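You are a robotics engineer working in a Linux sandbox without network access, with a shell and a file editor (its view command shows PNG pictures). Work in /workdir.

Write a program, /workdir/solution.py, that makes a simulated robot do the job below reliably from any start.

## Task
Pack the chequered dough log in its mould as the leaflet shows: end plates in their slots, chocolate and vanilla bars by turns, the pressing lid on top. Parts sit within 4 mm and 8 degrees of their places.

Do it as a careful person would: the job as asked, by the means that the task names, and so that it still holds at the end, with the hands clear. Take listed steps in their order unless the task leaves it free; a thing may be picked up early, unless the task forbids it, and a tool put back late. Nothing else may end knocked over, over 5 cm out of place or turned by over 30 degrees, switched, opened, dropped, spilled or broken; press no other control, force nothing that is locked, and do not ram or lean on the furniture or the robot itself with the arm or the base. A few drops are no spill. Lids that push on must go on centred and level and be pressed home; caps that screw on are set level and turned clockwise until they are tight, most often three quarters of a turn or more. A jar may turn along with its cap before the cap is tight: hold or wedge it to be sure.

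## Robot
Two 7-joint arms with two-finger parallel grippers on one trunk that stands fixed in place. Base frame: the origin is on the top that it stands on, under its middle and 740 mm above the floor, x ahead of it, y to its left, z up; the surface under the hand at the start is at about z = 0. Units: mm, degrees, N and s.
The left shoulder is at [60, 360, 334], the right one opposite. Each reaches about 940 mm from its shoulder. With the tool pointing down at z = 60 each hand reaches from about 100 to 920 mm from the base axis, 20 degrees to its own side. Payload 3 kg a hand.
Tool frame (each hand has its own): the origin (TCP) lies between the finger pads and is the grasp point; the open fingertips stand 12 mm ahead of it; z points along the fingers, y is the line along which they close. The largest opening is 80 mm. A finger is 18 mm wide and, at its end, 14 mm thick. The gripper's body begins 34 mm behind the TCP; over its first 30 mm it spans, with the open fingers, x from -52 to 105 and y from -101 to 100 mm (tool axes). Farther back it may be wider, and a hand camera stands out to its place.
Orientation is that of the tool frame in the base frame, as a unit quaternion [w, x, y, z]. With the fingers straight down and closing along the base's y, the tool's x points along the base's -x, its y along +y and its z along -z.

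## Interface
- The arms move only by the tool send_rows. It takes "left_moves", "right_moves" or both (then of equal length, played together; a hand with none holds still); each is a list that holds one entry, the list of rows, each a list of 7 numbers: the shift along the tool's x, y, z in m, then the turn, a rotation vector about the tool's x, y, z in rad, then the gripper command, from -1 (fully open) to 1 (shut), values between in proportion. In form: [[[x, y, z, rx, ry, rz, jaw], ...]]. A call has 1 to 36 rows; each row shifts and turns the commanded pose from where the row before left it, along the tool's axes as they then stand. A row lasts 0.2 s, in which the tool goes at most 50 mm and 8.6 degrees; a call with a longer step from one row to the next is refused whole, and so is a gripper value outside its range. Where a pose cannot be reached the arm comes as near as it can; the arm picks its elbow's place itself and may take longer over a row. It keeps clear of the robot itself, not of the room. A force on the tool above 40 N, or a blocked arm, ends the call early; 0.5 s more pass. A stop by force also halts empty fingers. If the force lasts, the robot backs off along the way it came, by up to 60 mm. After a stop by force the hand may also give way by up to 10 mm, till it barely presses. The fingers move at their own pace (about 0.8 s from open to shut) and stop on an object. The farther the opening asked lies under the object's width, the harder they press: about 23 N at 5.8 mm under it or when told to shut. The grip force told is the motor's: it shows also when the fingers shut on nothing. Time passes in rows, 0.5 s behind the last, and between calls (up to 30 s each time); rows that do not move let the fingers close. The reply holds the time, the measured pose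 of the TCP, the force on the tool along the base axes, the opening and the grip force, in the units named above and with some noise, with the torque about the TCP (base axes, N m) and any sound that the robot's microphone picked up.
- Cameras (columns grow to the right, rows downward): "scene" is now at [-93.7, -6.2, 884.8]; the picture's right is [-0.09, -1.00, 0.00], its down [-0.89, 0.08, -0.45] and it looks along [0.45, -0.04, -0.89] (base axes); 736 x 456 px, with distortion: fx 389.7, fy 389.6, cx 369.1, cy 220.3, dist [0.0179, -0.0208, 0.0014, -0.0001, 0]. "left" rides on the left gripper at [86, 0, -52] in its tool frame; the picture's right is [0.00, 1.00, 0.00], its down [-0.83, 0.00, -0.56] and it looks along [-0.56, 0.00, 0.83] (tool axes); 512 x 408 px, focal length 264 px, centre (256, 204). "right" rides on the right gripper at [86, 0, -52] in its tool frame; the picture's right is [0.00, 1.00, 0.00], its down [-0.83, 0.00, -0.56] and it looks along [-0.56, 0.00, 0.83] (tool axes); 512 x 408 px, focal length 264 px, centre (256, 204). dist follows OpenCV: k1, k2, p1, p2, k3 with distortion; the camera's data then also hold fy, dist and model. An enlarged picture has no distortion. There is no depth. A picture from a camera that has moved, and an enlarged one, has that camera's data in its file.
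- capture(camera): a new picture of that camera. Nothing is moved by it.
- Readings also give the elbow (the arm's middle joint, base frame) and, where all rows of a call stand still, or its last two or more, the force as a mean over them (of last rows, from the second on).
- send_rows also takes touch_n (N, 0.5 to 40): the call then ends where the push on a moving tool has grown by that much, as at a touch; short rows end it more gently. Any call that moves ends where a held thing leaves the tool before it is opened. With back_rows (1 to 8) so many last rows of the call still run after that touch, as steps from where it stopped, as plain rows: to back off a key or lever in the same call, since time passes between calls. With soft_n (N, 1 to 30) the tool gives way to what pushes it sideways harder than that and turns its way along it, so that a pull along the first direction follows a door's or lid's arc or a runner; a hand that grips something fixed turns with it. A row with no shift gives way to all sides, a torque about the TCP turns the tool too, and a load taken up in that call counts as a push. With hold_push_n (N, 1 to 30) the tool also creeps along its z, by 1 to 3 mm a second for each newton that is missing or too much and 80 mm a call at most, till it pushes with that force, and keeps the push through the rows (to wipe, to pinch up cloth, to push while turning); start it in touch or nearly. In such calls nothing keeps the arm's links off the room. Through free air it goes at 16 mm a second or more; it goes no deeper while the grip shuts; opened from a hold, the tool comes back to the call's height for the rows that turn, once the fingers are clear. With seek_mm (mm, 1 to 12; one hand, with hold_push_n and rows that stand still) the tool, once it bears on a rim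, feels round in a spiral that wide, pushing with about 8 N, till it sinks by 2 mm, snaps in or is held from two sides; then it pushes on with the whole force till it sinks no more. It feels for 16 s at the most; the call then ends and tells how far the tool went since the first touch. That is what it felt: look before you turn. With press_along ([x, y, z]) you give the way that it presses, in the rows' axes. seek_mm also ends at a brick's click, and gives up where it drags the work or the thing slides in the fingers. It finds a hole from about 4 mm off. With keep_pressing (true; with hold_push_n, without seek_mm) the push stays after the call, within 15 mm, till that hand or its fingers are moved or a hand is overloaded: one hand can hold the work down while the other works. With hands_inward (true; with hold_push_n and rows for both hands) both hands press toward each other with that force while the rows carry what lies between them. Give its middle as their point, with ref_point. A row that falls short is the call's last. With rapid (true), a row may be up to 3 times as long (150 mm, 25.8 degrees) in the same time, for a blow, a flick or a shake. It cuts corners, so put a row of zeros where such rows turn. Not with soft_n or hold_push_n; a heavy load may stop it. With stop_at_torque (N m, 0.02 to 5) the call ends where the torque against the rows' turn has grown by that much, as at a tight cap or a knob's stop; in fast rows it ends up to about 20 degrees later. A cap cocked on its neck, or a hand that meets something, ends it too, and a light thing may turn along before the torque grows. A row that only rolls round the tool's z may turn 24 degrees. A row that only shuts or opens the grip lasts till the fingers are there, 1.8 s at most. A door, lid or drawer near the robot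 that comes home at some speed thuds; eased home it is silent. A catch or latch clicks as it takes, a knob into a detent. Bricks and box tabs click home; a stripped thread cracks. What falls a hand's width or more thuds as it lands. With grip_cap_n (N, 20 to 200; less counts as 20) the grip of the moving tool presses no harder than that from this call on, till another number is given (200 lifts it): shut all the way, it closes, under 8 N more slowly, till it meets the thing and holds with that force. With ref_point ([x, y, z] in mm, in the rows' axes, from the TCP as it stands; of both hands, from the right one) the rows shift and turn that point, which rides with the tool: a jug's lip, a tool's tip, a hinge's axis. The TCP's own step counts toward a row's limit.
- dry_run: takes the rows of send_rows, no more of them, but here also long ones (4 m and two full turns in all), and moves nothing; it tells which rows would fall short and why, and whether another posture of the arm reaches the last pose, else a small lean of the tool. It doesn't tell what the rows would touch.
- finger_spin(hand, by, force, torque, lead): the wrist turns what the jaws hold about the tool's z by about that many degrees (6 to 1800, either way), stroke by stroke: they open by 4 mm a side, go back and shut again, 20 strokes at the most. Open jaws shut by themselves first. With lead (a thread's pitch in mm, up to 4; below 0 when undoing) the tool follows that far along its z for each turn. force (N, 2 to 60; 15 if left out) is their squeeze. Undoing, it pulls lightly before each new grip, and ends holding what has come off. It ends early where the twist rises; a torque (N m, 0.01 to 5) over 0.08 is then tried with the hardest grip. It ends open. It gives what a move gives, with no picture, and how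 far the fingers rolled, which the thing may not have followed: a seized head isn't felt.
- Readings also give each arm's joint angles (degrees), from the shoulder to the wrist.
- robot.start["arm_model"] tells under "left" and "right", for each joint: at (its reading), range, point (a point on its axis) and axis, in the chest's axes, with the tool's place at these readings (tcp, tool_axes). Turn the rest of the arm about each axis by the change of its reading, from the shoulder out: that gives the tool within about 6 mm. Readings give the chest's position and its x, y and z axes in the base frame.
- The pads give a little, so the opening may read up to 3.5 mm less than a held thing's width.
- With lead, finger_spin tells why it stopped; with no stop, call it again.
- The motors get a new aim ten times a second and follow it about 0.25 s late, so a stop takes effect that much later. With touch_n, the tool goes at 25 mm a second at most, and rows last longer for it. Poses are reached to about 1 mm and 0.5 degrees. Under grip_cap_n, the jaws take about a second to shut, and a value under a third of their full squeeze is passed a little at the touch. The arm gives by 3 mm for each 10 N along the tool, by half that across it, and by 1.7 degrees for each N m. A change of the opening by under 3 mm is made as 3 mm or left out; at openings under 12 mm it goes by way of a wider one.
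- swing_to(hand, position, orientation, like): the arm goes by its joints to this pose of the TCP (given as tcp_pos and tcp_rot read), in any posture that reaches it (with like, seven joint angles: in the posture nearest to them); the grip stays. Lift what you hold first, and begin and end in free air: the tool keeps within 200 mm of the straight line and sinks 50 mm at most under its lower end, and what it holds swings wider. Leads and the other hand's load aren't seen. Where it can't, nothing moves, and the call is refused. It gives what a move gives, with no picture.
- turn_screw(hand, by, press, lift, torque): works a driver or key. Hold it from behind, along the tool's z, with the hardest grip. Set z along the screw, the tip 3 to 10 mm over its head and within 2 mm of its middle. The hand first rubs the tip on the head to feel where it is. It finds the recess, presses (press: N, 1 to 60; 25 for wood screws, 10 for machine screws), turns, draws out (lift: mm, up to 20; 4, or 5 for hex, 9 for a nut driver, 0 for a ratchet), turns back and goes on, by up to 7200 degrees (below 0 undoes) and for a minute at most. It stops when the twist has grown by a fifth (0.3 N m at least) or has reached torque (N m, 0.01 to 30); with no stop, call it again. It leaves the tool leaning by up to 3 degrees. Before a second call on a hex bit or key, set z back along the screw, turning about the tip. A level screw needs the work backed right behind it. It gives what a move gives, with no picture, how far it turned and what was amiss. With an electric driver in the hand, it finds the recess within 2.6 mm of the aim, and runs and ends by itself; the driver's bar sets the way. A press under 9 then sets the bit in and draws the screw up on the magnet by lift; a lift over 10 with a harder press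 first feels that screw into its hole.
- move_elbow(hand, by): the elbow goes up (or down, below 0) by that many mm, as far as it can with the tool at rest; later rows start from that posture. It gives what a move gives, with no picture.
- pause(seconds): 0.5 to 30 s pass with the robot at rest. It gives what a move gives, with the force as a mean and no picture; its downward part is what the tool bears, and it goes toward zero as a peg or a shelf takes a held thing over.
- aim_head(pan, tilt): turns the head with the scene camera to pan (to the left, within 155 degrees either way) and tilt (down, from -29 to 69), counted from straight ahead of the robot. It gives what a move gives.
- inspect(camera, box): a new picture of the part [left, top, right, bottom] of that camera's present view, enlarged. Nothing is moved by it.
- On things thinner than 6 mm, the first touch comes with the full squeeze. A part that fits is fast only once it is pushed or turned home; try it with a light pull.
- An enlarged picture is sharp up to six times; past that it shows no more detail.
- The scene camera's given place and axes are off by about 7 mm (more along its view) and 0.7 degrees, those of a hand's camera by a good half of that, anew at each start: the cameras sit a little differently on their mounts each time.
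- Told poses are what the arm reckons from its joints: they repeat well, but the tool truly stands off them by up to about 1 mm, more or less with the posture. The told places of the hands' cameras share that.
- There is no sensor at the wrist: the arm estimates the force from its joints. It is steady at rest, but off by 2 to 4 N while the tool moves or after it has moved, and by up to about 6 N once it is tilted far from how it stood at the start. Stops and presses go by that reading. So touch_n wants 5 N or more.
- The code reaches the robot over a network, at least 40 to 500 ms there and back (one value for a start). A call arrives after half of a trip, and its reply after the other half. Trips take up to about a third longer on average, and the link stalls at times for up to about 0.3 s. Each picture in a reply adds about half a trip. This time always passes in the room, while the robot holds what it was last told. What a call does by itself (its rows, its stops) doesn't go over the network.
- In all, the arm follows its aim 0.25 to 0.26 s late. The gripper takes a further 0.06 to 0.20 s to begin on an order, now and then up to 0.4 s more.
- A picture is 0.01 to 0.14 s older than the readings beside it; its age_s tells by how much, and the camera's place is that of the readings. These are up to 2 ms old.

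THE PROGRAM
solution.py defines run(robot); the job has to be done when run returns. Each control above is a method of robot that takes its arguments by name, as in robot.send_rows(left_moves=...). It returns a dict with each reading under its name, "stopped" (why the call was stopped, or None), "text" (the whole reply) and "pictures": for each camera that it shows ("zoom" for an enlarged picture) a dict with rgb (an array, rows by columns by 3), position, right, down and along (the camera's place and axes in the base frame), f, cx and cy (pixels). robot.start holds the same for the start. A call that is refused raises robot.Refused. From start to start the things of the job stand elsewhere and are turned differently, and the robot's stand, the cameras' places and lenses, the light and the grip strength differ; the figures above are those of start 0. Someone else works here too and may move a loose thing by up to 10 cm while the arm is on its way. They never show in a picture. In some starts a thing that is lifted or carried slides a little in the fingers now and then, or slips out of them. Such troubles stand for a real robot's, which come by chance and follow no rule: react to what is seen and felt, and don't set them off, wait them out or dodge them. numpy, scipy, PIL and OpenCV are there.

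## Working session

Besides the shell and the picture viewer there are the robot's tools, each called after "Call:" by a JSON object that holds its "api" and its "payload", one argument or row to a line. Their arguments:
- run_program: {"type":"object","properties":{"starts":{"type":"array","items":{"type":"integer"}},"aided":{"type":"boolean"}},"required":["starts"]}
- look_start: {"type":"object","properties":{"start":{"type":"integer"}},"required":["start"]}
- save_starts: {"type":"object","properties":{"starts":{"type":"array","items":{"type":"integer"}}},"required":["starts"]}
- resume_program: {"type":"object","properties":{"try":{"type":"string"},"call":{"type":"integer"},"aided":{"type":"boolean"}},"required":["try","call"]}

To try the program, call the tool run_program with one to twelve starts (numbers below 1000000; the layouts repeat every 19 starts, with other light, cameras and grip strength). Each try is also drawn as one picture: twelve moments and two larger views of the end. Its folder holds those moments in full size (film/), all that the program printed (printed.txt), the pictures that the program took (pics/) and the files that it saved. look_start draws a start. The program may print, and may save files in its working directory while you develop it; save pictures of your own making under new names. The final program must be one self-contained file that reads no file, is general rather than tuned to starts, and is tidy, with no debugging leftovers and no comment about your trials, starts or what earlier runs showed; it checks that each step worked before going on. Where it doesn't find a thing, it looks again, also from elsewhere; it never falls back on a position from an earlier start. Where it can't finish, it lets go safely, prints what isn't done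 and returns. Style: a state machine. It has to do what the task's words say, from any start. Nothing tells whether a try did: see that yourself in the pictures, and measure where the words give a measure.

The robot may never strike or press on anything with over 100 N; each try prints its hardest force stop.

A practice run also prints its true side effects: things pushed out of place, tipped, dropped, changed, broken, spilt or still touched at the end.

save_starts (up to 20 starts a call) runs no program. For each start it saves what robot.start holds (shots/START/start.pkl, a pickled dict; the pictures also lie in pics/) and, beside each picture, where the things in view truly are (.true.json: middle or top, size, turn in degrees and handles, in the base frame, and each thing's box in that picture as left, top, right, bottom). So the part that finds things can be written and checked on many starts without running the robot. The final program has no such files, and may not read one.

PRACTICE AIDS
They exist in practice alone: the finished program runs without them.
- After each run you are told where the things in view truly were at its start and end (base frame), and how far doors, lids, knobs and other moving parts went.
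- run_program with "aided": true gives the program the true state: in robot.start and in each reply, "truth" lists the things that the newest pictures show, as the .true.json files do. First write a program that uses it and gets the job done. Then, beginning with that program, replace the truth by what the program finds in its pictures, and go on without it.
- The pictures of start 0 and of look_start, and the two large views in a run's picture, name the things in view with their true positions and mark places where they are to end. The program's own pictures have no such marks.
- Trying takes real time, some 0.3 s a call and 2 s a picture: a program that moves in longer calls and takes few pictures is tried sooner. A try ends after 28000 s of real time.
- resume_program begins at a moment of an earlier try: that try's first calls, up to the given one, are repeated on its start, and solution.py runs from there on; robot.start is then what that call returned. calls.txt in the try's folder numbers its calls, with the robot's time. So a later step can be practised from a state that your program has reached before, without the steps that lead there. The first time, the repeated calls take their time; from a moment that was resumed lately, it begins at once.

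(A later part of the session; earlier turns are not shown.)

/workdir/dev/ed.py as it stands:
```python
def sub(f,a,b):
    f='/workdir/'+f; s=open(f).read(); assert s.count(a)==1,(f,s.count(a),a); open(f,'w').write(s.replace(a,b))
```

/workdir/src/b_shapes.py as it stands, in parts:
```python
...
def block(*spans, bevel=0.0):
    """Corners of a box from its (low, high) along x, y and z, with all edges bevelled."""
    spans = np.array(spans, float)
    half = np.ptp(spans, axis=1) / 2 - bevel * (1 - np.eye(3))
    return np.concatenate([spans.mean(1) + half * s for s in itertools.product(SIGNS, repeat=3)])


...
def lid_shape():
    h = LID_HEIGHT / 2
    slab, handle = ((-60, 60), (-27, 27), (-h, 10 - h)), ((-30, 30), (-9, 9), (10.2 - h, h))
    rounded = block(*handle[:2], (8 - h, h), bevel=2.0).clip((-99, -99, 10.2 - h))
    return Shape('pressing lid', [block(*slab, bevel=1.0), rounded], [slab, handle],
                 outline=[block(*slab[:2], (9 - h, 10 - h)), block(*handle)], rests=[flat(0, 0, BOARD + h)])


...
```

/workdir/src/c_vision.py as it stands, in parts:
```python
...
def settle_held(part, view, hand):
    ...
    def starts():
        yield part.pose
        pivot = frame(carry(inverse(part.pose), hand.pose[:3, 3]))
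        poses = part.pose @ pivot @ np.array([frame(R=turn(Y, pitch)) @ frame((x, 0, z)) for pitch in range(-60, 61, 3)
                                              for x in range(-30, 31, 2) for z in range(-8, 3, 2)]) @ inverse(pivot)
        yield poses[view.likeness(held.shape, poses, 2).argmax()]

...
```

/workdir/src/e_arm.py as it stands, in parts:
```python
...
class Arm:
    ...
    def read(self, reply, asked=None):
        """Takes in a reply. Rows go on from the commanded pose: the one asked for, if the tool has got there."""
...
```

```bash
cd /workdir && cat src/f_plan.py src/g_job.py
```

```text
# ---------------------------------------------------------------- planning

class Hold:
    """How a kind of part is held.

    height: of the TCP over its middle; thickness: between the fingers; shut: the opening that holds it;
    pitches: by which the tool may lean along it.
    """

    def __init__(self, height, thickness, shut, pitches):
        self.height, self.thickness, self.shut, self.pitches = height, thickness, shut, pitches
        self.loose = thickness + 10

    def grip(self, yaw, pitch, shift):
        """The tool's pose in the part's frame."""
        return flat(shift, 0, self.height + abs(pitch) / 20, yaw) @ DOWNWARD @ frame(R=turn(Y, pitch))


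BAR_HOLD = Hold(13.5, 18, 17.45, (0, -10, 10, -20, 20, -30, 30))     # any tighter would dent the dough
HOLDS = {CHOCOLATE: BAR_HOLD, VANILLA: BAR_HOLD, PLATE: Hold(33.0, 5, 0.0, (0, -10, 10)), LID: Hold(9.0, 18, 0.0, (0, -15, 15))}
PLATE_TOP = FLOOR + PLATE_HEIGHT
CARRY, CHECK = PLATE_TOP + 20, 200.0     # how high a carried part's underside goes, and the TCP for a look into the mould
NEAR, FAR = 45.0, 190.0                  # how far behind its grasp the hand looks at a part
LONGEST_DROP = 14.0


def backed(tool, by, aside=0.0):
    return tool @ frame((0, aside, -by))


def overlook(spot, tool):
    """The upright pose with the tool's yaw from which its camera looks down on a spot."""
    return flat(*spot[:2, 3], CHECK, angle_about(Z, Y, tool[:3, 1])) @ DOWNWARD @ frame((-30, 0, 0))


def posture_costs(q, margin):
    """What postures cost for being twisted and for the small margin that they keep on a way."""
    return np.where(margin > 3, 2 * np.maximum(15 - margin, 0) + np.abs(q[:, [0, 2, 4]]).sum(1) / 40, np.inf)


class Plan:
    """How an arm takes a part to a seat.

    grip: the tool's pose in the part's frame; play: how much wider than the part the jaws come, and aside: how far off centre;
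    sense: which way round the tool turns on the way; posture: the arm's at the first pose.
    """

    def __init__(self, arm, part, grip, play, aside):
        self.arm, self.part, self.grip, self.aside, self.hold = arm, part, grip, aside, HOLDS[part.shape]
        self.opening = self.hold.thickness + play
        self.seat = self.sense = self.posture = None

    @property
    def grasp(self):
        return backed(self.part.pose @ self.grip, 0, self.aside)

    @property
    def load(self):
        """The bulk of the hand with the part in it."""
        return hand_shape(self.hold.thickness).bulk + self.part.shape.bulk.at(inverse(self.grip))

    def level(self, tool, height):
        """The tool's pose at the level where its load's underside is at a height."""
        return raised(tool, height - self.load.at(tool).corners[:, 2].min())

    def way_in(self):
        return [backed(self.grasp, FAR, 40), backed(self.grasp, NEAR), self.grasp]

    def way_up(self):
        free = frame(20 * self.part.pose[:3, 2]) @ self.grasp
        return [free, self.level(free, max(CARRY, self.part.bulk.corners[:, 2].min() + 30))]

    def way_over(self, start):
        """From a pose at carrying height to the same height over the seat."""
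        end, middle = self.level(self.seat @ self.grip, CARRY), 150 * self.sense
        yaw = (angle_about(Z, start[:3, 1], end[:3, 1]) - middle + 180) % 360 - 180 + middle
        rest = turn_vector(start[:3, :3].T @ turn(Z, -yaw) @ end[:3, :3])
        way = [frame(start[:3, 3] + s * (end - start)[:3, 3], turn(Z, s * yaw) @ start[:3, :3] @ turn_by(s * rest))
               for s in (0.25, 0.5, 0.75)]
        return [max(pose, self.level(pose, CARRY), key=lambda T: T[2, 3]) for pose in way] + [end]

    def pick_gap(self, obstacles):
        """How clear the open hand stays of other things on its way in and up."""
        return hand_shape(self.opening).bulk.at(*glide(self.way_in() + self.way_up(), 25)).gap(obstacles, 8)

    def drop(self, obstacles):
        """How far over the seat the part has to be let go for the hand to be clear."""
        hand = (hand_shape(self.hold.thickness).bulk + hand_shape(self.hold.loose).bulk).at(self.seat @ self.grip)
        drop = 1.0
        while drop <= LONGEST_DROP and (lack := 1.4 - hand.at(frame((0, 0, drop))).gap(obstacles, 5)) > 0.05:
            drop += max(lack, 0.5)
        return drop

    def way_on(self, start, drop):
        """From carrying height to the seat and up again."""
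        way, release = self.way_over(start), raised(self.seat @ self.grip, drop)
        return way + [release, way[-1], overlook(self.seat, release)]

    def way_ahead(self, obstacles):
        """All that follows the first look at the part."""
        way_up = self.way_up()
        return self.way_in()[1:] + way_up + self.way_on(way_up[-1], self.drop(obstacles))

    def route(self, seats, obstacles, tall):
        """Chooses seat, sense and posture; gives what they cost in drop and joint margins, infinite if none will do."""
        way_up, best = self.way_up(), (np.inf, None, None, None)
        q = self.arm.joints.postures(self.grasp, 7)
        margin, first = self.arm.follow(q, self.way_in()[::-1], tall)
        lifting, q = self.arm.follow(q[margin > 3], [self.grasp, *way_up], tall)
        first, margin = first[margin > 3], np.minimum(margin[margin > 3], lifting)
        for self.seat, self.sense in itertools.product(seats, SIGNS) if (margin > 3).any() else ():
            drop = self.drop(obstacles)
            way = way_up[-1:] + self.way_on(way_up[-1], drop)
            if drop > LONGEST_DROP or self.load.at(*glide(way[:5], 40, 15)).gap(obstacles, 8) < 8:
                continue
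            least = np.minimum(margin, self.arm.follow(q, way, tall)[0])
            costs = posture_costs(first, least) + drop / 2 + apart(way[0], way[1])[1] / 15
            best = min(best, (costs.min(), self.seat, self.sense, first[costs.argmin()]), key=lambda option: option[0])
        cost, self.seat, self.sense, self.posture = best
        return cost


def clearest_pick(arm, part, yaw, pitch, obstacles):
    """Of the ways to come at a part with this yaw and pitch, the plainest that keeps the hand clear; and its cost."""
    best = np.inf, None
    for shift, (play, aside, toll) in itertools.product((0, -8, 8, -16, 16), ((10, 0, 0), (5, 0, 6), (14, -4, 8), (14, 4, 8))):
        if abs(shift) + toll < best[0]:
            plan = Plan(arm, part, HOLDS[part.shape].grip(yaw, pitch, shift), play, aside)
            gap = plan.pick_gap(obstacles)
            if gap > 1.5:
                best = min(best, (abs(shift) + toll + 3 * (8 - gap), plan), key=lambda option: option[0])
    return best


def best_plan(bench, arms, parts, seats, tried):
    """The cheapest plan that takes one of the parts to one of the seats, or None; what was tried before costs more."""
    options = [(arm, part, yaw, pitch) for arm in arms for part in parts for yaw in (0, 180) for pitch in HOLDS[part.shape].pitches]

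    def toll(option):
        arm, part, _, pitch = option
        return abs(pitch) / 2 + abs(np.linalg.norm((part.pose[:3, 3] - arm.shoulder)[:2]) - 430) / 40 + 15 * tried[option]

    best, least, choice = None, np.inf, None
    for option in sorted(options, key=toll):
        if toll(option) + 12 > least:
            break
        obstacles = bench.bulk(option[1])
        cost, plan = clearest_pick(*option, obstacles)
        if toll(option) + cost + 12 < least:
            cost += toll(option) + plan.route(seats, obstacles, bench.tall())
            if cost < least:
                best, least, choice = plan, cost, option
    tried[choice] += 1
    return best


# ---------------------------------------------------------------- the job

class Job:
    """The state machine: each state is a method that does one step, checks it and gives the next state."""

    MOST_SETBACKS, MOST_ATTEMPTS = 20, 10     # in all, and for one place

    def __init__(self, robot):
        self.robot, self.bench = robot, Bench()
        self.arms, self.scene = [Arm(robot, 'right'), Arm(robot, 'left')], Camera(robot, 'scene')
        self.place = self.plan = None
        self.trail, self.held = [], False     # the tool's way since it shut on a part, and whether that is still in it
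        self.tried = collections.Counter()

    def run(self):
        state, setbacks = self.get_bearings, 0
        while state:
            try:
                state = state()
            except (Setback, self.robot.Refused) as trouble:
                print(f'setback in {state.__name__}: {trouble}')
                setbacks += 1
                state = None if state == self.finish else self.recover if setbacks < self.MOST_SETBACKS else self.finish
        left = [place.name for place in self.bench.open_places()]
        print('not done: ' + ', '.join(left) if left else 'the log is packed')

    # ---- getting about and looking

    def park(self, but=None):
        for arm in self.arms:
            if arm is not but:
                arm.swing(Arm.PARK, self.bench.bulk())

    def stand(self, arm, *way):
        """Swings an arm to the first pose of a way, in a posture from which it can follow the rest."""
        q = arm.joints.postures(way[0])
        margin = arm.follow(q, list(way), self.bench.tall())[0]
        if not (margin > 3).any():
            raise Setback(f'the {arm.name} arm cannot get there')
        self.park(but=arm)
        arm.swing(q[np.argmin(posture_costs(q, margin))], self.bench.bulk())

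    def scene_view(self, pan=0.0):
        self.park()
        self.robot.aim_head(pan=pan, tilt=62.0)
        pose = Camera.pose_in(self.robot.capture(camera='scene')['pictures']['scene'])
        return self.scene.look(pose, block(*Bench.AREA.T, (0, 100)), tiles=2)

    def lookouts(self):
        """Views of the bench from one standpoint after another, each with what is known to be in its way."""
        yield self.scene_view(), []
        for (x, y, yaw), arm in itertools.product(((360, 200, 90), (400, 380, -90), (380, 100, 0)), self.arms):
            side = np.sign(arm.shoulder[1])
            with contextlib.suppress(Setback):
                self.stand(arm, flat(x, side * y, 330, side * yaw) @ DOWNWARD)
                yield arm.look(carry(arm.pose, block((-500, 100), (-400, 400), (330, 331))), tiles=2), [arm.hand]

    def calibrate(self, arm):
        """Finds the mould and the correction of an arm's camera from three sides of the mould."""
        mould, views = self.bench.mould, []
        way = [flat(*mould.pose[:2, 3], height, yaw) @ DOWNWARD for height, yaw in ((220, -80), (160, 0), (170, 80))]
        self.stand(arm, *way)
        for pose in way:
            arm.move(pose, step=35)
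            views.append(arm.look(mould.bulk.corners))
        settle(mould, views, [])
        mould.pose = at_height(mould.pose, 0)
        if correct_camera(mould, views, (10, 10, 0.001, 0.001, 0.001, 3)) < 0.7:
            raise Setback(f'the {arm.name} camera does not show the mould where it was')

    def see_part(self, view):
        """Fits the part that is to be picked anew; gives by how many mm or degrees it is off from before."""
        part, before = self.plan.part, self.plan.part.pose
        if settle(part, [view], self.bench.things(part) + [self.plan.arm.hand]) < SURE:
            self.bench.loose.remove(part)
            return np.inf
        return max(apart(before, part.pose))

    def see_held(self, view):
        """Finds how the part sits in the fingers."""
        plan = self.plan
        plan.part.pose = plan.arm.pose @ inverse(plan.grip)
        self.held = settle_held(plan.part, view, plan.arm.hand) > SURE
        if not self.held:
            raise Setback(f'the {plan.part.shape.name} is not in the fingers')
        plan.grip = inverse(plan.part.pose) @ plan.arm.pose

    def see_mould(self, views, cover):
        """Fits the mould anew, and with it the seat that the plan aims for."""
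        mould = self.bench.mould
        known, others = mould.pose, self.bench.things(mould) + cover
        mould.pose = flat(*known[:2, 3], 0, yaw_of(known))
        if fit(mould, views, others, (3, 3, 0.7, 0.01, 0.01, 1), (3, 2, 1.2, 0.8)) < SURE:
            found = seek(MOULD, views[0], around(known[:3, 3], 120), cover)
            if not found:
                mould.pose = known
                raise Setback('the mould is not where it was')
            mould.pose = nearest_twin(found[0].pose, known)
        self.plan.seat = nearest_twin(self.bench.aim(self.place), self.plan.seat)

    # ---- the states

    def get_bearings(self):
        """Finds the mould and the leaflets, and corrects the cameras on the mould."""
        bench = self.bench
        for view, cover in self.lookouts():
            found = seek(MOULD, view, np.array([[200, -400], [560, 400]]), cover)
            bench.leaflets += seek(LEAFLET, view, np.array([[380, -500], [720, 500]]), found + bench.leaflets + cover, 1 - len(bench.leaflets))
            if found:
                break
        else:
            return self.finish
        bench.mould = found[0] if bench.mould is None else Thing(MOULD, nearest_twin(found[0].pose, bench.mould.pose))
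        for arm in self.arms:
            self.calibrate(arm)
        correct_camera(bench.mould, [view], np.full(6, 0.001)) if view.camera is self.scene else None
        for leaflet in bench.leaflets:
            settle(leaflet, [view], [bench.mould])
        bench.take_stock(view, cover)
        return self.search if bench.lacks() else self.choose

    def search(self):
        """Looks from one place after another till all parts that are still to be packed are known."""
        for view, cover in self.lookouts():
            self.bench.take_stock(view, cover)
            if not self.bench.lacks():
                break
        return self.choose

    def choose(self):
        """Plans the next step of the leaflet."""
        bench = self.bench
        if not bench.open_places():
            return self.finish
        self.place = place = bench.open_places()[0]
        self.tried[place] += 1
        if self.tried[place] > self.MOST_ATTEMPTS:
            return self.finish
        if not bench.parts(place.shape):
            return self.search
        parts = [part for part in bench.parts(place.shape) if bench.in_mould(part)] or bench.parts(place.shape)
        seat = bench.aim(place)
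        self.plan = best_plan(bench, self.arms, parts, [seat, seat @ HALF_TURN], self.tried)
        return self.approach if self.plan else self.search

    def approach(self):
        """Brings the open hand near the part, and looks at it from afar and from near."""
        bench, plan = self.bench, self.plan
        arm, part = plan.arm, plan.part
        self.park(but=arm)
        arm.swing(plan.posture, bench.bulk())
        arm.ready_jaws(plan.opening)
        area = around(part.pose[:3, 3], 130)
        far = arm.look(block(*area.T, (0, 60)))
        off = self.see_part(far)
        bench.take_stock(far, [arm.hand], area)
        if off > 20 or part not in bench.loose:
            return self.choose
        for _ in range(3):
            self.vet_plan()
            arm.move(plan.way_in()[1], step=30)
            off = self.see_part(arm.look(part.bulk.grown(15).corners))
            if off > 25:
                raise Setback(f'the {part.shape.name} is no longer where it was')
            if off < 3:
                break
        self.vet_plan()
        return self.grasp

    def vet_plan(self):
        plan, obstacles = self.plan, self.bench.bulk(self.plan.part)
        if plan.pick_gap(obstacles) < 0.5 or not plan.arm.can_follow(plan.way_ahead(obstacles)):
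            raise Setback(f'the {plan.arm.name} hand has no room at the {plan.part.shape.name}')

    def grasp(self):
        """Takes the part and lifts it."""
        bench, plan = self.bench, self.plan
        arm, part = plan.arm, plan.part
        arm.move(backed(plan.grasp, 24))
        arm.ease(plan.grasp)
        plan.grip = inverse(part.pose) @ backed(arm.pose, 0, -plan.aside)
        way_up = plan.way_up()
        self.trail, self.held = [plan.grasp, *way_up], True
        bench.take(part)
        arm.set_jaws(plan.hold.shut)
        arm.move(way_up[0], step=8)
        arm.move(way_up[1], step=20)
        self.see_held(arm.look(part.shape.bulk.grown(15).at(arm.pose @ inverse(plan.grip)).corners))
        return self.bring

    def bring(self):
        """Carries the part to just over the mould, and lines it up there by sight."""
        plan = self.plan
        arm, part = plan.arm, plan.part
        self.trail += plan.way_over(arm.commanded)
        arm.move(*self.trail[3:], step=22)
        height = 6 + (RIM if part.shape is PLATE else PLATE_TOP)
        for _ in range(3):
            arm.move(plan.level(plan.seat @ plan.grip, height), step=12)
            part.pose = arm.pose @ inverse(plan.grip)
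            view = arm.look(bulk_of([part, self.bench.mould]).corners)
            self.see_held(view)
            self.see_mould([view], [part, arm.hand])
            if max(apart(arm.pose, at_height(plan.seat @ plan.grip, arm.pose[2, 3]))) < 2.5:
                return self.lower
        raise Setback(f'the {part.shape.name} does not keep still in the fingers')

    def lower(self):
        """Lowers the part to its seat and lets go."""
        bench, plan = self.bench, self.plan
        arm, drop = plan.arm, plan.drop(bench.bulk())
        if drop > LONGEST_DROP:
            raise Setback(f'the {plan.part.shape.name} has slid too far in the fingers')
        release = raised(plan.seat @ plan.grip, drop)
        off_wall = frame(-0.06 * self.place.pose[1, 3] * bench.mould.pose[:3, 1])
        arm.move(at_height(off_wall @ release, arm.commanded[2, 3]))
        arm.ease(raised(off_wall @ release, 13))
        arm.move(raised(release, 12))
        arm.ease(release)
        self.let_go(arm)
        return self.check

    def let_go(self, arm):
        arm.set_jaws(self.plan.hold.loose)
        self.trail, self.held = [], False
        arm.move(raised(arm.commanded, 25), step=10)
        arm.move(at_height(arm.commanded, max(arm.pose[2, 3], PLATE_TOP + 50)))

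    def check(self):
        """Looks whether the part sits in its place."""
        bench, place, plan = self.bench, self.place, self.plan
        arm, part = plan.arm, plan.part
        lane, views = place.pose[1, 3], []
        for aside in (lane, 60 if lane < 1 else -60):
            arm.try_move(overlook(bench.mould.pose @ frame((0, aside, 0)), arm.commanded))
            views.append(arm.look(bench.mould.bulk.corners))
        part.pose = plan.seat
        self.see_mould(views, [part])
        share = best_fit(part, views, bench.things(), (2, 2, 0.5, 0.5, 0.5, 2), [plan.seat @ frame((x, 0, 0)) for x in (0, -3, 3)])
        distance, angle = bench.misfit(place, part)
        if share < 0.5 or distance > 3.2 or angle > 5:
            raise Setback(f'{place.name} does not sit right')
        place.sits = inverse(bench.mould.pose) @ part.pose
        return self.choose

    def recover(self):
        """Puts back what is still held, and gets the hand clear for a new look."""
        if self.plan:
            arm = self.plan.arm
            arm.try_move(backed(arm.pose, 25), at_height(backed(arm.pose, 25), max(arm.pose[2, 3] + 25, CHECK)), step=12)
        if self.trail:
            self.put_back()
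        return self.search if all(arm.camera.corrected for arm in self.arms) else self.get_bearings

    def put_back(self):
        """Goes back the way that the part came and opens there; a little higher if the part may have fallen."""
        plan, (start, *way) = self.plan, self.trail
        arm = plan.arm
        reached = int(np.argmin([np.linalg.norm((pose - arm.pose)[:2, 3]) + apart(pose, arm.pose)[1] for pose in way[1:]]))
        arm.move(*[max(pose, plan.level(pose, CARRY), key=lambda T: T[2, 3]) for pose in way[reached + 1:0:-1]], step=22)
        arm.try_move(raised(start, 25), touch_n=7)
        if self.held:
            arm.try_move(raised(start, 1), touch_n=7)
        self.let_go(arm)

    def finish(self):
        if self.trail:
            self.put_back()
        self.park()


def run(robot):
    Job(robot).run()
```

```bash
cd /workdir && cat dev/debug.py dev/lg.sh dev/ed.py build.sh dev/p2.py dev/vs.py dev/common.py dev/refit.py; ls dev runs
```

```text
# ======== development only
import time, pickle, traceback
np.set_printoptions(precision=1, suppress=True, linewidth=200)
LOG = open('log.txt', 'w'); DBG = {'truth': None, 'n': 0, 'clock': 0, 'fits': []}
def log(*a): print(*a, file=LOG, flush=True)
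def six(T): return np.array([*T[:3, 3], *turn_vector(T[:3, :3])])
KIND = {'chocolate dough bar': CHOCOLATE, 'vanilla dough bar': VANILLA, 'end plate': PLATE, 'pressing lid': LID, 'log mould': MOULD}
def err(t):
    c = [q for q in DBG['truth'] or [] if KIND.get(q['name']) and KIND[q['name']].name == t.shape.name]
    if not c: return ''
    q = min(c, key=lambda q: np.linalg.norm(np.array(q['centre']) - t.pose[:3, 3]))
    return f"err {t.pose[:3,3] - q['centre'] + (0, 0, 43 * (t.shape is MOULD))} {(yaw_of(t.pose) - q['yaw'] + 90) % 180 - 90:.1f} tilt {tilt_of(t.pose):.1f}/{q['tilt']}"
class Spy:
    def __init__(s, r): s.r = r; s.start = r.start; s.Refused = r.Refused
    def __getattr__(s, name):
        def call(**kw):
            r = getattr(s.r, name)(**kw); DBG['n'] += 1
            DBG['clock'] = r.get('clock', DBG['clock'])
            if 'truth' in r and r.get('pictures'): DBG['truth'] = r['truth']
            DBG['last'] = r if 'clock' in r else DBG.get('last')
            if r.get('stopped'): log('   STOPPED', name, r['stopped'])
            if name == 'dry_run': log('   dry', r['text'][:200])
            return r
        return call
def wrap(owner, name, after):
    f = getattr(owner, name) if owner else globals()[name]
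    def g(*a, **k):
        r = f(*a, **k); after(r, *a, **k); return r
    g.__name__ = name
    setattr(owner, name, g) if owner else globals().__setitem__(name, g)
def after_move(r, arm, *way, **k):
    L = DBG['last']; e = arm.pose @ inverse(way[-1])
    log(f"   #{DBG['n']} {arm.name[0]} to {way[-1][:3,3]} off {arm.pose[:3,3] - way[-1][:3,3]} {turn_vector(e[:3,:3])} F {L[arm.name + '_wrist_force']} w {arm.width} {L[arm.name + '_grasp_force']}")
wrap(Arm, 'try_move', after_move)
wrap(Arm, 'swing', lambda r, arm, goal, o: np.abs(goal - Arm.PARK).max() > 1 and log(f"   #{DBG['n']} swing {arm.name} {goal.round()} off {np.abs(arm.q - goal).max():.1f}"))
def drawn(view, t, others):
    im = view.__dict__.setdefault('im', np.clip(view.rgb - 8, 0, 255).astype('u1')[:, :, ::-1].copy())
    P, N, off, c, g = view.match(t, others, 1.0)
    for q, k in zip(view.pixels(carry(inverse(view.pose), P))[0], (c > FAINT) & (np.abs(off) < .3 + .6 * g)):
        cv2.circle(im, (int(q[0] * 16), int(q[1] * 16)), 14, (0, 255, 0) if k else (0, 0, 255), -1, cv2.LINE_AA, shift=4)
    cv2.imwrite(f'v{view.n:03d}.jpg', im)
wrap(View, '__init__', lambda r, v, *a: setattr(v, 'n', DBG['n']))
DEPTH = [0]
def traced(name, views_of, others_of):
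    f = globals()[name]
    def g(t, *a, **k):
        DEPTH[0] += 1; first = t.pose
        try: r = f(t, *a, **k)
        finally: DEPTH[0] -= 1
        if not DEPTH[0]:
            v = views_of(a)[0]; drawn(v, t, others_of(a))
            log(f"   v{v.n} {name} {t.shape.name} {r:.2f} at {t.pose[:3,3]} moved {six(inverse(first) @ t.pose)} {err(t)}", six(v.camera.fix).round(2) if name == 'correct_camera' else '')
            DBG['fits'].append((v.n, name, t.shape.name, first, t.pose, v.camera.fix, [(o.shape.name, o.pose) for o in others_of(a)]))
        return r
    globals()[name] = g
traced('best_fit', lambda a: a[0], lambda a: a[1]); traced('fit', lambda a: a[0], lambda a: a[1]); traced('settle', lambda a: a[0], lambda a: a[1])
traced('settle_held', lambda a: [a[0]], lambda a: [a[1]]); traced('correct_camera', lambda a: a[0], lambda a: [])
wrap(None, 'best_plan', lambda p, *a: log('   plan', p and (p.arm.name, p.part.pose[:3, 3], six(p.grip @ DOWNWARD), p.opening, p.aside)))
def state(name):
    f = getattr(Job, name)
    def g(self):
        log(f"{name} #{DBG['n']} t={DBG['clock']:.0f} cpu={time.process_time():.0f}", self.place and self.place.name)
        try: return f(self)
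        except Exception as e: log('  !!', repr(e)); raise
    g.__name__ = name; setattr(Job, name, g)
for n in ('get_bearings', 'search', 'choose', 'approach', 'grasp', 'bring', 'lower', 'check', 'recover', 'finish', 'nudge', 'put_back'):
    if hasattr(Job, n): state(n)
def run(robot):
    job = Job(Spy(robot))
    try: job.run()
    except Exception: log(traceback.format_exc()); print(traceback.format_exc()[-600:])
    pickle.dump(DBG['fits'], open('fits.pkl', 'wb'))
# usage: lg.sh run from to
sed -n "${2:-1},${3:-9999}p" /workdir/runs/$1*/log.txt | sed -e 's/  */ /g' -e 's/\[ /[/g' -e 's/chocolate/choc/;s/vanilla/van/' | cut -c1-${4:-170}
def sub(f,a,b):
    f='/workdir/'+f; s=open(f).read(); assert s.count(a)==1,(f,s.count(a),a); open(f,'w').write(s.replace(a,b))
cd /workdir; if [ "$1" = final ]; then cat src/*.py > solution.py; else cat src/*.py dev/debug.py > solution.py; fi; python -m py_compile solution.py && wc -l solution.py
exec(open('/workdir/dev/common.py').read())
np.set_printoptions(precision=0)
class Rb: start=pickle.load(open('shots/0/start.pkl','rb'))
arms=[Arm(Rb,h) for h in('left','right')]
print(arms[1].joints.forward(Arm.PARK)[0][0,[3,5,6]].ravel(),arms[1].joints.poses(Arm.PARK)[0][:3].ravel())
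for i in map(int,sys.argv[1:]):
    TT=true_things(json.load(open(f'shots/{i}/pics/000_scene.true.json'))['things'])
    b=Bench(); b.mould=[t for t in TT if t.shape is MOULD][0]; b.leaflets=[t for t in TT if t.shape is LEAFLET]; b.loose=[t for t in TT if t.shape in HOLDS]
    out=[]; t0=time.time()
    for pl in b.places:
        A=b.aim(pl)
        p=best_plan(b,arms,b.parts(pl.shape),[A,A@HALF_TURN],collections.Counter())
        if p is None:
            out.append('NONE'+str([t.pose[:2,3] for t in b.parts(pl.shape)])); b.loose.remove(b.parts(pl.shape)[0])
        else:
            ob=b.bulk(p.part); c=p.route([A,A@HALF_TURN],ob,bulk_of(b.leaflets)+b.TABLE); d=p.drop(ob); g=p.pick_gap(ob)
            out.append(f'{p.arm.name[0]}{c:.0f}'+(f'p{tilt_of(p.grip):.0f}' if tilt_of(p.grip)>1 else '')+(f's{p.grip[0,3]:.0f}' if p.grip[0,3] else '')+(f'd{d:.1f}' if i==0 or d>9.5 else '')+(f'g{g:.0f}' if g<5 else '')+(f'o{p.opening}' if p.opening!=p.hold.loose else '')); b.loose.remove(p.part)
        pl.sits=pl.pose
    print(i,round(time.time()-t0),*out,flush=True)
import sys,glob,cv2,numpy as np
run=glob.glob(f'/workdir/runs/{sys.argv[1]}*')[0]; n=int(sys.argv[2]); w=int(sys.argv[3])
ims=[]
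for a in sys.argv[4:]:
    im=cv2.imread(f'{run}/v{int(a):03d}.jpg' if a[0]!='p' else glob.glob(f'{run}/pics/{int(a[1:]):03d}_*.png')[0]); im=cv2.resize(im,(w,int(w*im.shape[0]/im.shape[1])),interpolation=cv2.INTER_AREA if w<im.shape[1] else cv2.INTER_CUBIC)
    ims.append(cv2.putText(im,a,(5,22),0,.7,(0,255,255),2))
H=max(i.shape[0] for i in ims); out=np.zeros((H*((len(ims)+n-1)//n),w*n,3),np.uint8)
for k,i in enumerate(ims): out[k//n*H:k//n*H+i.shape[0],k%n*w:k%n*w+w]=i
cv2.imwrite('/workdir/dev/a.png',out)
import pickle,json,time,sys,glob,os
for f in sorted(glob.glob('/workdir/src/[a-f]_*.py')): exec(compile(open(f).read(),f,'exec'))
np.set_printoptions(precision=2,suppress=True,linewidth=200)
class Cam:
    def __init__(s): s.fix=np.eye(4); s.corrected=False
KIND={'chocolate dough bar':CHOCOLATE,'vanilla dough bar':VANILLA,'end plate':PLATE,'pressing lid':LID,'log mould':MOULD,'leaflet':LEAFLET}
def true_things(T):
    out=[]
    for t in T:
        if t['name'] not in KIND: continue
        s=KIND[t['name']]; P=flat(*t['centre'],t['yaw'])
        if s is MOULD: P[2,3]=0
        if s is LEAFLET: P=at_height(P,0)@flat(0,-93.5,0)
        th=Thing(s,P); th.tilt=t.get('tilt',0); out.append(th)
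    return out
def draw(view,things,others=(),scale=1,colour=(0,255,0)):
    im=np.clip(view.rgb-8,0,255).astype('u1')[:,:,::-1].copy()
    if scale!=1: im=cv2.resize(im,None,fx=scale,fy=scale,interpolation=cv2.INTER_CUBIC)
    for t in things:
        P,N,off,c,g=view.match(t,[o for o in list(things)+list(others) if o is not t],1.0)
        at=view.pixels(carry(inverse(view.pose),P))[0]
        good=(c>FAINT)&(np.abs(off)<.3+.6*g)
        for q,k in zip((at+.5)*scale-.5,good): cv2.circle(im,(int(q[0]*16),int(q[1]*16)),16,colour if k else (0,0,255),-1,cv2.LINE_AA,shift=4)
    return im
def six(T): return np.array([*T[:3,3],*turn_vector(T[:3,:3])])
def sheet(ims,n,name='/workdir/dev/a.png'):
    H=max(i.shape[0] for i in ims); W=max(i.shape[1] for i in ims)
    out=np.zeros((H*((len(ims)+n-1)//n),W*n,3),np.uint8)
    for k,i in enumerate(ims): out[k//n*H:k//n*H+i.shape[0],k%n*W:k%n*W+i.shape[1]]=i
    cv2.imwrite(name,out)
def load_pic(run,n):
    f=glob.glob(f'{run}/pics/{n:03d}_zoom.json')[0]; p=json.load(open(f)); p['rgb']=cv2.imread(f[:-4]+'png')[:,:,::-1]; return p
def load_view(run,ns,fix=np.eye(4)):
    c=Cam(); c.fix=fix; return View(c,[load_pic(run,n) for n in ns])
def load_fits(run):
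    run=glob.glob(f'/workdir/runs/{run}*')[0]; F=pickle.load(open(run+'/fits.pkl','rb'))
    calls=[l.split() for l in open(run+'/calls.txt') if l[0].isdigit()]
    nums=sorted(int(os.path.basename(f)[:-10]) for f in glob.glob(run+'/pics/*_zoom.json'))
    ins=[int(c[0]) for c in calls if c[3]=='inspect']
    return run,F,dict(zip(ins,nums))
SH={s.name:s for s in(CHOCOLATE,VANILLA,PLATE,LID,MOULD,LEAFLET)}
def others_of(L): return [Thing(SH.get(n) or hand_shape(17),P) for n,P in L]
exec(open('/workdir/dev/common.py').read())
run,F,M=load_fits(sys.argv[1]); ims=[]
for n,name,sh,first,last,fix,oth in F:
    if sys.argv[2] not in sh or n-1 in M or n+1 in M or n not in M: continue
    v=load_view(run,[M[n]],fix); v.camera.corrected=True; O=others_of(oth); t=Thing(SH[sh],first)
    if name=='settle': s=settle(t,[v],O)
    elif name=='settle_held': s=settle_held(t,v,O[0])
    else:
        if n+2 not in M: continue
        s=best_fit(t,[v,load_view(run,[M[n+2]],fix)],O,(2,2,.5,.5,.5,2),[first@frame((x,0,0)) for x in(0,-3,3)])
    print(n,name,round(s,2),t.pose[:3,3].round(1),round(tilt_of(t.pose),1),'was',last[:3,3].round(1)); ims.append(draw(v,[t],O))
sheet(ims,4)
dev:
a.png
b.png
b1.py
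b2.py
b3.py
b4.py
b5.py
common.py
debug.py
e1.py
e10.py
e11.py
e2.py
e3.py
e4.py
e5.py
e6.py
e7.py
e8.py
e9.py
ed.py
fit_ml0.png
fit_ml1.png
fit_ml2.png
fit_ml3.png
fit_ml4.png
fit_mr0.png
fit_mr1.png
fit_mr2.png
fit_mr3.png
fit_mr4.png
fit_mr5.png
fit_mr6.png
kin.py
l1.py
l2.py
lg.sh
lib0.py
m0.png
m1.png
m2.png
meas.py
meas2.py
p1.py
p2.py
p3.py
rect.py
refit.py
s0.py
s1.py
s2.py
s3.py
s4.py
t1.py
tile.py
top.py
v1.py
v2.py
vs.py

runs:
002_start1
003_start0
004_start0
005_start0
006_start0
007_start7
008_start5
009_start10
009_start13
010_start10
010_start13
011_start0
011_start10
011_start13
012_start0
012_start10
012_start13
013_start0
014_start0
014_start10
014_start13
016_start38
016_start39
016_start41
017_start4
018_start4
019_start4
020_start4
020_start6
```

```bash
cd /workdir && python - <<'E'
exec(open('dev/ed.py').read())
sub('src/b_shapes.py',"rounded = block(*handle[:2], (8 - h, h), bevel=2.0).clip((-99, -99, 10.2 - h))","rounded = block(*handle[:2], (6 - h, h), bevel=3.0).clip((-99, -99, 10.2 - h))")
sub('src/b_shapes.py',"[block(*slab, bevel=1.0), rounded]","[block(*slab, bevel=2.0), rounded]")
sub('src/c_vision.py',"for z in range(-8, 3, 2)])","for z in range(-20, 3, 2)])")
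E
python dev/refit.py 020_start6 lid; sh build.sh
```

```text
159 settle 0.92 [ 400.3 -253.7   29.3] 0.5 was [ 399.9 -253.8   30.8]
453 settle 0.98 [ 401.4 -254.    27.7] 0.3 was [ 401.4 -254.5   27.6]
456 settle 0.93 [ 401.  -254.    28.1] 0.4 was [ 401.1 -255.9   30.5]
459 settle 0.95 [ 401.  -254.2   28.3] 0.3 was [ 401.3 -255.8   30.5]
466 settle_held 0.86 [ 401.7 -254.5  139.1] 0.8 was [ 401.8 -254.6  140.4]
469 settle_held 0.92 [371.1 -50.1 124.9] 0.4 was [371.  -56.  126.6]
471 settle_held 0.94 [370.7 -44.2 123.7] 0.9 was [370.6 -50.2 125.9]
495 settle 0.97 [ 403.  -251.7   26.5] 0.2 was [ 402.8 -252.5   29.1]
498 settle 0.96 [ 402.2 -252.3   28.2] 0.3 was [ 402.4 -253.8   30.2]
505 settle_held 0.91 [ 402.5 -254.4  138. ] 0.9 was [ 402.5 -254.8  140.6]
508 settle_held 0.92 [371.7 -49.8 124.6] 0.3 was [371.7 -58.2 126.9]
510 settle_held 0.91 [370.4 -42.3 123.6] 2.0 was [370.4 -52.  126.6]
532 settle 0.99 [ 403.2 -251.7   27.8] 0.6 was [ 403.  -252.8   29.9]
535 settle 0.93 [ 402.8 -251.4   28.2] 0.3 was [ 402.9 -253.2   30.4]
542 settle_held 0.74 [ 402.6 -254.1  127.7] 4.3 was [ 402.9 -255.4  131.2]
561 settle 0.99 [ 403.5 -253.7   27.7] 0.6 was [ 403.4 -254.7   29.7]
564 settle 0.93 [ 403.  -254.6   29. ] 0.6 was [ 403.3 -254.7   30.6]
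571 settle_held 0.93 [ 403.7 -255.6  138. ] 0.2 was [ 403.6 -256.1  140.6]
574 settle_held 0.9 [370.5 -50.1 123.9] 0.5 was [370.4 -51.1 126.2]
583 fit 0.93 [370.5 -48.4  92.1] 0.5 was [370.6 -48.7  93. ]
1380 solution.py
```

Call:
{"api": "run_program", "payload": {
  "starts": [0,1,3,5,8,9],
  "aided": true
}}

```text
start 0: the program ran to its end; ended at 251 s after 199 calls; force stops 0; side effects: none; picture: runs/021_start0/film.png
truly, at the start (base frame, mm): chocolate dough bar middle [262.0, 254.0, 19.0], turned -74.0 degrees; vanilla dough bar middle [292.0, -94.0, 19.0], turned -18.0 degrees; chocolate dough bar middle [319.0, 328.0, 19.0], turned -94.0 degrees; vanilla dough bar middle [274.0, -172.0, 19.0], turned -4.0 degrees; chocolate dough bar middle [372.0, 232.0, 19.0], turned -180.0 degrees; vanilla dough bar middle [271.0, -226.0, 19.0], turned -4.0 degrees; chocolate dough bar middle [419.0, 321.0, 19.0], turned -94.0 degrees; vanilla dough bar middle [259.0, -312.0, 19.0], turned 88.0 degrees; chocolate dough bar middle [488.0, 198.0, 18.0], turned 99.0 degrees; end plate middle [379.0, -261.0, 51.0], turned -94.0 degrees; end plate middle [439.0, -265.0, 51.0], turned -94.0 degrees; pressing lid middle [418.0, -175.0, 28.0], turned 167.0 degrees; leaflet middle [656.0, 74.0, 133.0], turned -91.0 degrees; dough bar board middle [369.0, 324.0, 5.0], turned -94.0 degrees; log mould middle [370.0, 50.0, 43.0], turned -90.0 degrees; mould parts board middle [342.0, -203.0, 12.0], turned -94.0 degrees
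truly, at the end (base frame, mm): chocolate dough bar middle [262.0, 254.0, 19.0], turned -74.0 degrees; vanilla dough bar middle [292.0, -94.0, 19.0], turned -18.0 degrees; chocolate dough bar middle [319.0, 328.0, 19.0], turned -94.0 degrees; vanilla dough bar middle [274.0, -172.0, 19.0], turned -4.0 degrees; chocolate dough bar middle [372.0, 232.0, 19.0], turned -180.0 degrees; vanilla dough bar middle [271.0, -226.0, 19.0], turned -4.0 degrees; chocolate dough bar middle [419.0, 321.0, 19.0], turned -94.0 degrees; vanilla dough bar middle [259.0, -312.0, 19.0], turned 88.0 degrees; chocolate dough bar middle [389.0, 49.0, 29.0], turned -90.0 degrees; end plate middle [371.0, 114.0, 61.0], turned 0.0 degrees; end plate middle [370.0, -15.0, 61.0], turned -180.0 degrees; pressing lid middle [418.0, -175.0, 28.0], turned 167.0 degrees
setback in approach: the left hand has no room at the vanilla bar
setback in approach: the left hand has no room at the vanilla bar
not done: bar 2 of layer 1, bar 3 of layer 1, bar 1 of layer 2, bar 2 of layer 2, bar 3 of layer 2, bar 1 of layer 3, bar 2 of layer 3, bar 3 of layer 3, pressing lid

start 1: the program ran to its end; ended at 1043 s after 793 calls; force stops 0; side effects: none; picture: runs/021_start1/film.png
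truly, at the start (base frame, mm): chocolate dough bar middle [220.0, 239.0, 18.0], turned 108.0 degrees; vanilla dough bar middle [261.0, -195.0, 18.0], turned -73.0 degrees; chocolate dough bar middle [303.0, 222.0, 19.0], turned -95.0 degrees; vanilla dough bar middle [305.0, -285.0, 19.0], turned -3.0 degrees; chocolate dough bar middle [365.0, 269.0, 19.0], turned -102.0 degrees; vanilla dough bar middle [302.0, -339.0, 19.0], turned -3.0 degrees; chocolate dough bar middle [403.0, 212.0, 19.0], turned -95.0 degrees; vanilla dough bar middle [322.0, -422.0, 19.0], turned -177.0 degrees; chocolate dough bar middle [471.0, 280.0, 19.0], turned 79.0 degrees; end plate middle [411.0, -373.0, 51.0], turned -93.0 degrees; end plate middle [471.0, -376.0, 51.0], turned -93.0 degrees; pressing lid middle [445.0, -265.0, 28.0], turned -3.0 degrees; mould parts board middle [374.0, -316.0, 12.0], turned -93.0 degrees; leaflet middle [642.0, 10.0, 133.0], turned -86.0 degrees; log mould middle [370.0, -50.0, 43.0], turned -90.0 degrees; dough bar board middle [353.0, 217.0, 5.0], turned -95.0 degrees
truly, at the end (base frame, mm): chocolate dough bar middle [220.0, 239.0, 18.0], turned 108.0 degrees; vanilla dough bar middle [351.0, -51.0, 47.0], turned -90.0 degrees; chocolate dough bar middle [389.0, -49.0, 65.0], turned -90.0 degrees; chocolate dough bar middle [352.0, -51.0, 29.0], turned 90.0 degrees; vanilla dough bar middle [369.0, -51.0, 65.0], turned -90.0 degrees; chocolate dough bar middle [389.0, -50.0, 29.0], turned -90.0 degrees; end plate middle [371.0, 15.0, 61.0], turned 0.0 degrees; end plate middle [371.0, -114.0, 61.0], turned 180.0 degrees; pressing lid middle [445.0, -264.0, 28.0], turned -3.0 degrees
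setback in approach: the chocolate bar is no longer where it was
setback in bring: the vanilla bar is not in the fingers
not done: bar 3 of layer 3, pressing lid

start 3: the program ran to its end; ended at 950 s after 687 calls; force stops 0; side effects: none; picture: runs/021_start3/film.png
truly, at the start (base frame, mm): chocolate dough bar middle [204.0, 248.0, 9.0], turned -106.0 degrees; vanilla dough bar middle [255.0, -296.0, 18.0], turned 81.0 degrees; chocolate dough bar middle [297.0, 142.0, 19.0], turned -97.0 degrees; vanilla dough bar middle [306.0, -386.0, 19.0], turned 1.0 degrees; chocolate dough bar middle [346.0, 136.0, 19.0], turned -97.0 degrees; vanilla dough bar middle [307.0, -440.0, 19.0], turned 1.0 degrees; chocolate dough bar middle [396.0, 130.0, 19.0], turned -97.0 degrees; vanilla dough bar middle [308.0, -493.0, 19.0], turned 1.0 degrees; chocolate dough bar middle [402.0, 22.0, 19.0], turned -28.0 degrees; end plate middle [418.0, -465.0, 51.0], turned -89.0 degrees; end plate middle [478.0, -464.0, 51.0], turned -89.0 degrees; pressing lid middle [443.0, -354.0, 28.0], turned 1.0 degrees; mould parts board middle [376.0, -411.0, 12.0], turned -89.0 degrees; leaflet middle [635.0, -212.0, 133.0], turned -92.0 degrees; log mould middle [370.0, -150.0, 43.0], turned -90.0 degrees; dough bar board middle [346.0, 136.0, 5.0], turned -97.0 degrees
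truly, at the end (base frame, mm): chocolate dough bar middle [204.0, 248.0, 9.0], turned -106.0 degrees; chocolate dough bar middle [352.0, -150.0, 29.0], turned -90.0 degrees; chocolate dough bar middle [369.0, -150.0, 47.0], turned -90.0 degrees; vanilla dough bar middle [370.0, -151.0, 65.0], turned 90.0 degrees; vanilla dough bar middle [351.0, -151.0, 47.0], turned 90.0 degrees; chocolate dough bar middle [389.0, -149.0, 65.0], turned -90.0 degrees; end plate middle [369.0, -86.0, 61.0], turned 0.0 degrees; end plate middle [370.0, -214.0, 61.0], turned -180.0 degrees; pressing lid middle [443.0, -354.0, 28.0], turned 1.0 degrees
setback in get_bearings: the right camera does not show the mould where it was
setback in approach: the right hand has no room at the chocolate bar
setback in approach: the right hand has no room at the chocolate bar
setback in approach: the right hand has no room at the chocolate bar
setback in approach: the right hand has no room at the chocolate bar
setback in approach: the right hand has no room at the chocolate bar
setback in approach: the right hand has no room at the chocolate bar
setback in approach: the right hand has no room at the chocolate bar
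setback in approach: the right hand has no room at the chocolate bar
setback in approach: the right hand has no room at the chocolate bar
setback in approach: the right hand has no room at the chocolate bar
not done: bar 3 of layer 3, pressing lid

start 5: the program ran to its end; ended at 659 s after 414 calls; force stops 0; side effects: none; picture: runs/021_start5/film.png
truly, at the start (base frame, mm): chocolate dough bar middle [265.0, 209.0, 19.0], turned 3.0 degrees; vanilla dough bar middle [221.0, -124.0, 19.0], turned -30.0 degrees; chocolate dough bar middle [308.0, 305.0, 19.0], turned -84.0 degrees; vanilla dough bar middle [293.0, -186.0, 19.0], turned 9.0 degrees; chocolate dough bar middle [358.0, 310.0, 19.0], turned -84.0 degrees; vanilla dough bar middle [301.0, -239.0, 19.0], turned 9.0 degrees; chocolate dough bar middle [408.0, 315.0, 19.0], turned -84.0 degrees; vanilla dough bar middle [309.0, -291.0, 19.0], turned 9.0 degrees; chocolate dough bar middle [488.0, 270.0, 19.0], turned -90.0 degrees; end plate middle [414.0, -250.0, 51.0], turned -81.0 degrees; end plate middle [474.0, -241.0, 51.0], turned -81.0 degrees; pressing lid middle [425.0, -137.0, 28.0], turned 9.0 degrees; leaflet middle [652.0, 97.0, 133.0], turned -92.0 degrees; mould parts board middle [366.0, -202.0, 12.0], turned -81.0 degrees; dough bar board middle [358.0, 310.0, 5.0], turned -84.0 degrees; log mould middle [370.0, 50.0, 43.0], turned -90.0 degrees
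truly, at the end (base frame, mm): chocolate dough bar middle [389.0, 50.0, 65.0], turned -90.0 degrees; vanilla dough bar middle [389.0, 50.0, 47.0], turned -90.0 degrees; chocolate dough bar middle [352.0, 50.0, 65.0], turned -90.0 degrees; vanilla dough bar middle [351.0, 49.0, 47.0], turned -90.0 degrees; chocolate dough bar middle [352.0, 49.0, 29.0], turned -90.0 degrees; chocolate dough bar middle [389.0, 50.0, 29.0], turned 90.0 degrees; end plate middle [371.0, 115.0, 61.0], turned 180.0 degrees; end plate middle [370.0, -14.0, 61.0], turned -1.0 degrees; pressing lid middle [370.0, 51.0, 92.0], turned 90.0 degrees
the log is packed

start 8: the program ran to its end; ended at 637 s after 447 calls; force stops 0; side effects: none; picture: runs/021_start8/film.png
truly, at the start (base frame, mm): chocolate dough bar middle [271.0, 234.0, 19.0], turned -97.0 degrees; vanilla dough bar middle [300.0, -215.0, 19.0], turned -8.0 degrees; chocolate dough bar middle [321.0, 228.0, 19.0], turned -97.0 degrees; vanilla dough bar middle [292.0, -267.0, 19.0], turned -8.0 degrees; chocolate dough bar middle [371.0, 222.0, 19.0], turned -97.0 degrees; vanilla dough bar middle [284.0, -321.0, 19.0], turned -8.0 degrees; chocolate dough bar middle [429.0, 143.0, 19.0], turned -94.0 degrees; vanilla dough bar middle [266.0, -399.0, 19.0], turned -171.0 degrees; chocolate dough bar middle [474.0, 278.0, 19.0], turned -157.0 degrees; end plate middle [389.0, -365.0, 51.0], turned -98.0 degrees; end plate middle [448.0, -373.0, 51.0], turned -98.0 degrees; pressing lid middle [433.0, -260.0, 28.0], turned -8.0 degrees; mould parts board middle [358.0, -304.0, 12.0], turned -98.0 degrees; leaflet middle [641.0, -83.0, 133.0], turned -93.0 degrees; barrel cap middle [360.0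, -610.0, 13.0], turned -90.0 degrees; log mould middle [370.0, -50.0, 43.0], turned -90.0 degrees
truly, at the end (base frame, mm): chocolate dough bar middle [370.0, -50.0, 47.0], turned -90.0 degrees; chocolate dough bar middle [352.0, -50.0, 65.0], turned -90.0 degrees; vanilla dough bar middle [388.0, -51.0, 47.0], turned 90.0 degrees; vanilla dough bar middle [351.0, -50.0, 47.0], turned 90.0 degrees; chocolate dough bar middle [352.0, -50.0, 29.0], turned 90.0 degrees; end plate middle [371.0, 15.0, 61.0], turned 0.0 degrees; end plate middle [370.0, -115.0, 61.0], turned 0.0 degrees; pressing lid middle [370.0, -50.0, 92.0], turned 90.0 degrees
setback in grasp: the vanilla bar is not in the fingers
the log is packed

start 9: the program ran to its end; ended at 692 s after 543 calls; force stops 0; side effects: none; picture: runs/021_start9/film.png
truly, at the start (base frame, mm): chocolate dough bar middle [203.0, 210.0, 19.0], turned 90.0 degrees; vanilla dough bar middle [181.0, -109.0, 19.0], turned 72.0 degrees; chocolate dough bar middle [261.0, 279.0, 19.0], turned -92.0 degrees; vanilla dough bar middle [232.0, -193.0, 19.0], turned 3.0 degrees; chocolate dough bar middle [311.0, 277.0, 19.0], turned -92.0 degrees; vanilla dough bar middle [251.0, -232.0, 19.0], turned 178.0 degrees; chocolate dough bar middle [355.0, 356.0, 19.0], turned 89.0 degrees; vanilla dough bar middle [214.0, -310.0, 19.0], turned 177.0 degrees; chocolate dough bar middle [442.0, 336.0, 19.0], turned 133.0 degrees; end plate middle [345.0, -270.0, 51.0], turned -87.0 degrees; end plate middle [405.0, -267.0, 51.0], turned -87.0 degrees; pressing lid middle [368.0, -159.0, 28.0], turned 3.0 degrees; leaflet middle [581.0, -9.0, 133.0], turned -85.0 degrees; dough bar board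 middle [311.0, 277.0, 5.0], turned -92.0 degrees; mould parts board middle [303.0, -217.0, 12.0], turned -87.0 degrees; log mould middle [320.0, 50.0, 43.0], turned -90.0 degrees
truly, at the end (base frame, mm): chocolate dough bar middle [301.0, 50.0, 65.0], turned 90.0 degrees; chocolate dough bar middle [301.0, 49.0, 29.0], turned -90.0 degrees; vanilla dough bar middle [301.0, 49.0, 47.0], turned -90.0 degrees; vanilla dough bar middle [320.0, 48.0, 65.0], turned -91.0 degrees; vanilla dough bar middle [339.0, 49.0, 47.0], turned -90.0 degrees; chocolate dough bar middle [339.0, 51.0, 29.0], turned 90.0 degrees; end plate middle [319.0, 115.0, 61.0], turned 0.0 degrees; end plate middle [319.0, -15.0, 61.0], turned 0.0 degrees; pressing lid middle [320.0, 51.0, 92.0], turned 90.0 degrees
setback in approach: the left hand has no room at the vanilla bar
setback in approach: the left hand has no room at the vanilla bar
setback in approach: the left hand has no room at the vanilla bar
setback in approach: the left hand has no room at the vanilla bar
setback in approach: the left hand has no room at the vanilla bar
setback in approach: the left hand has no room at the vanilla bar
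setback in approach: the left hand has no room at the vanilla bar
the log is packed
```

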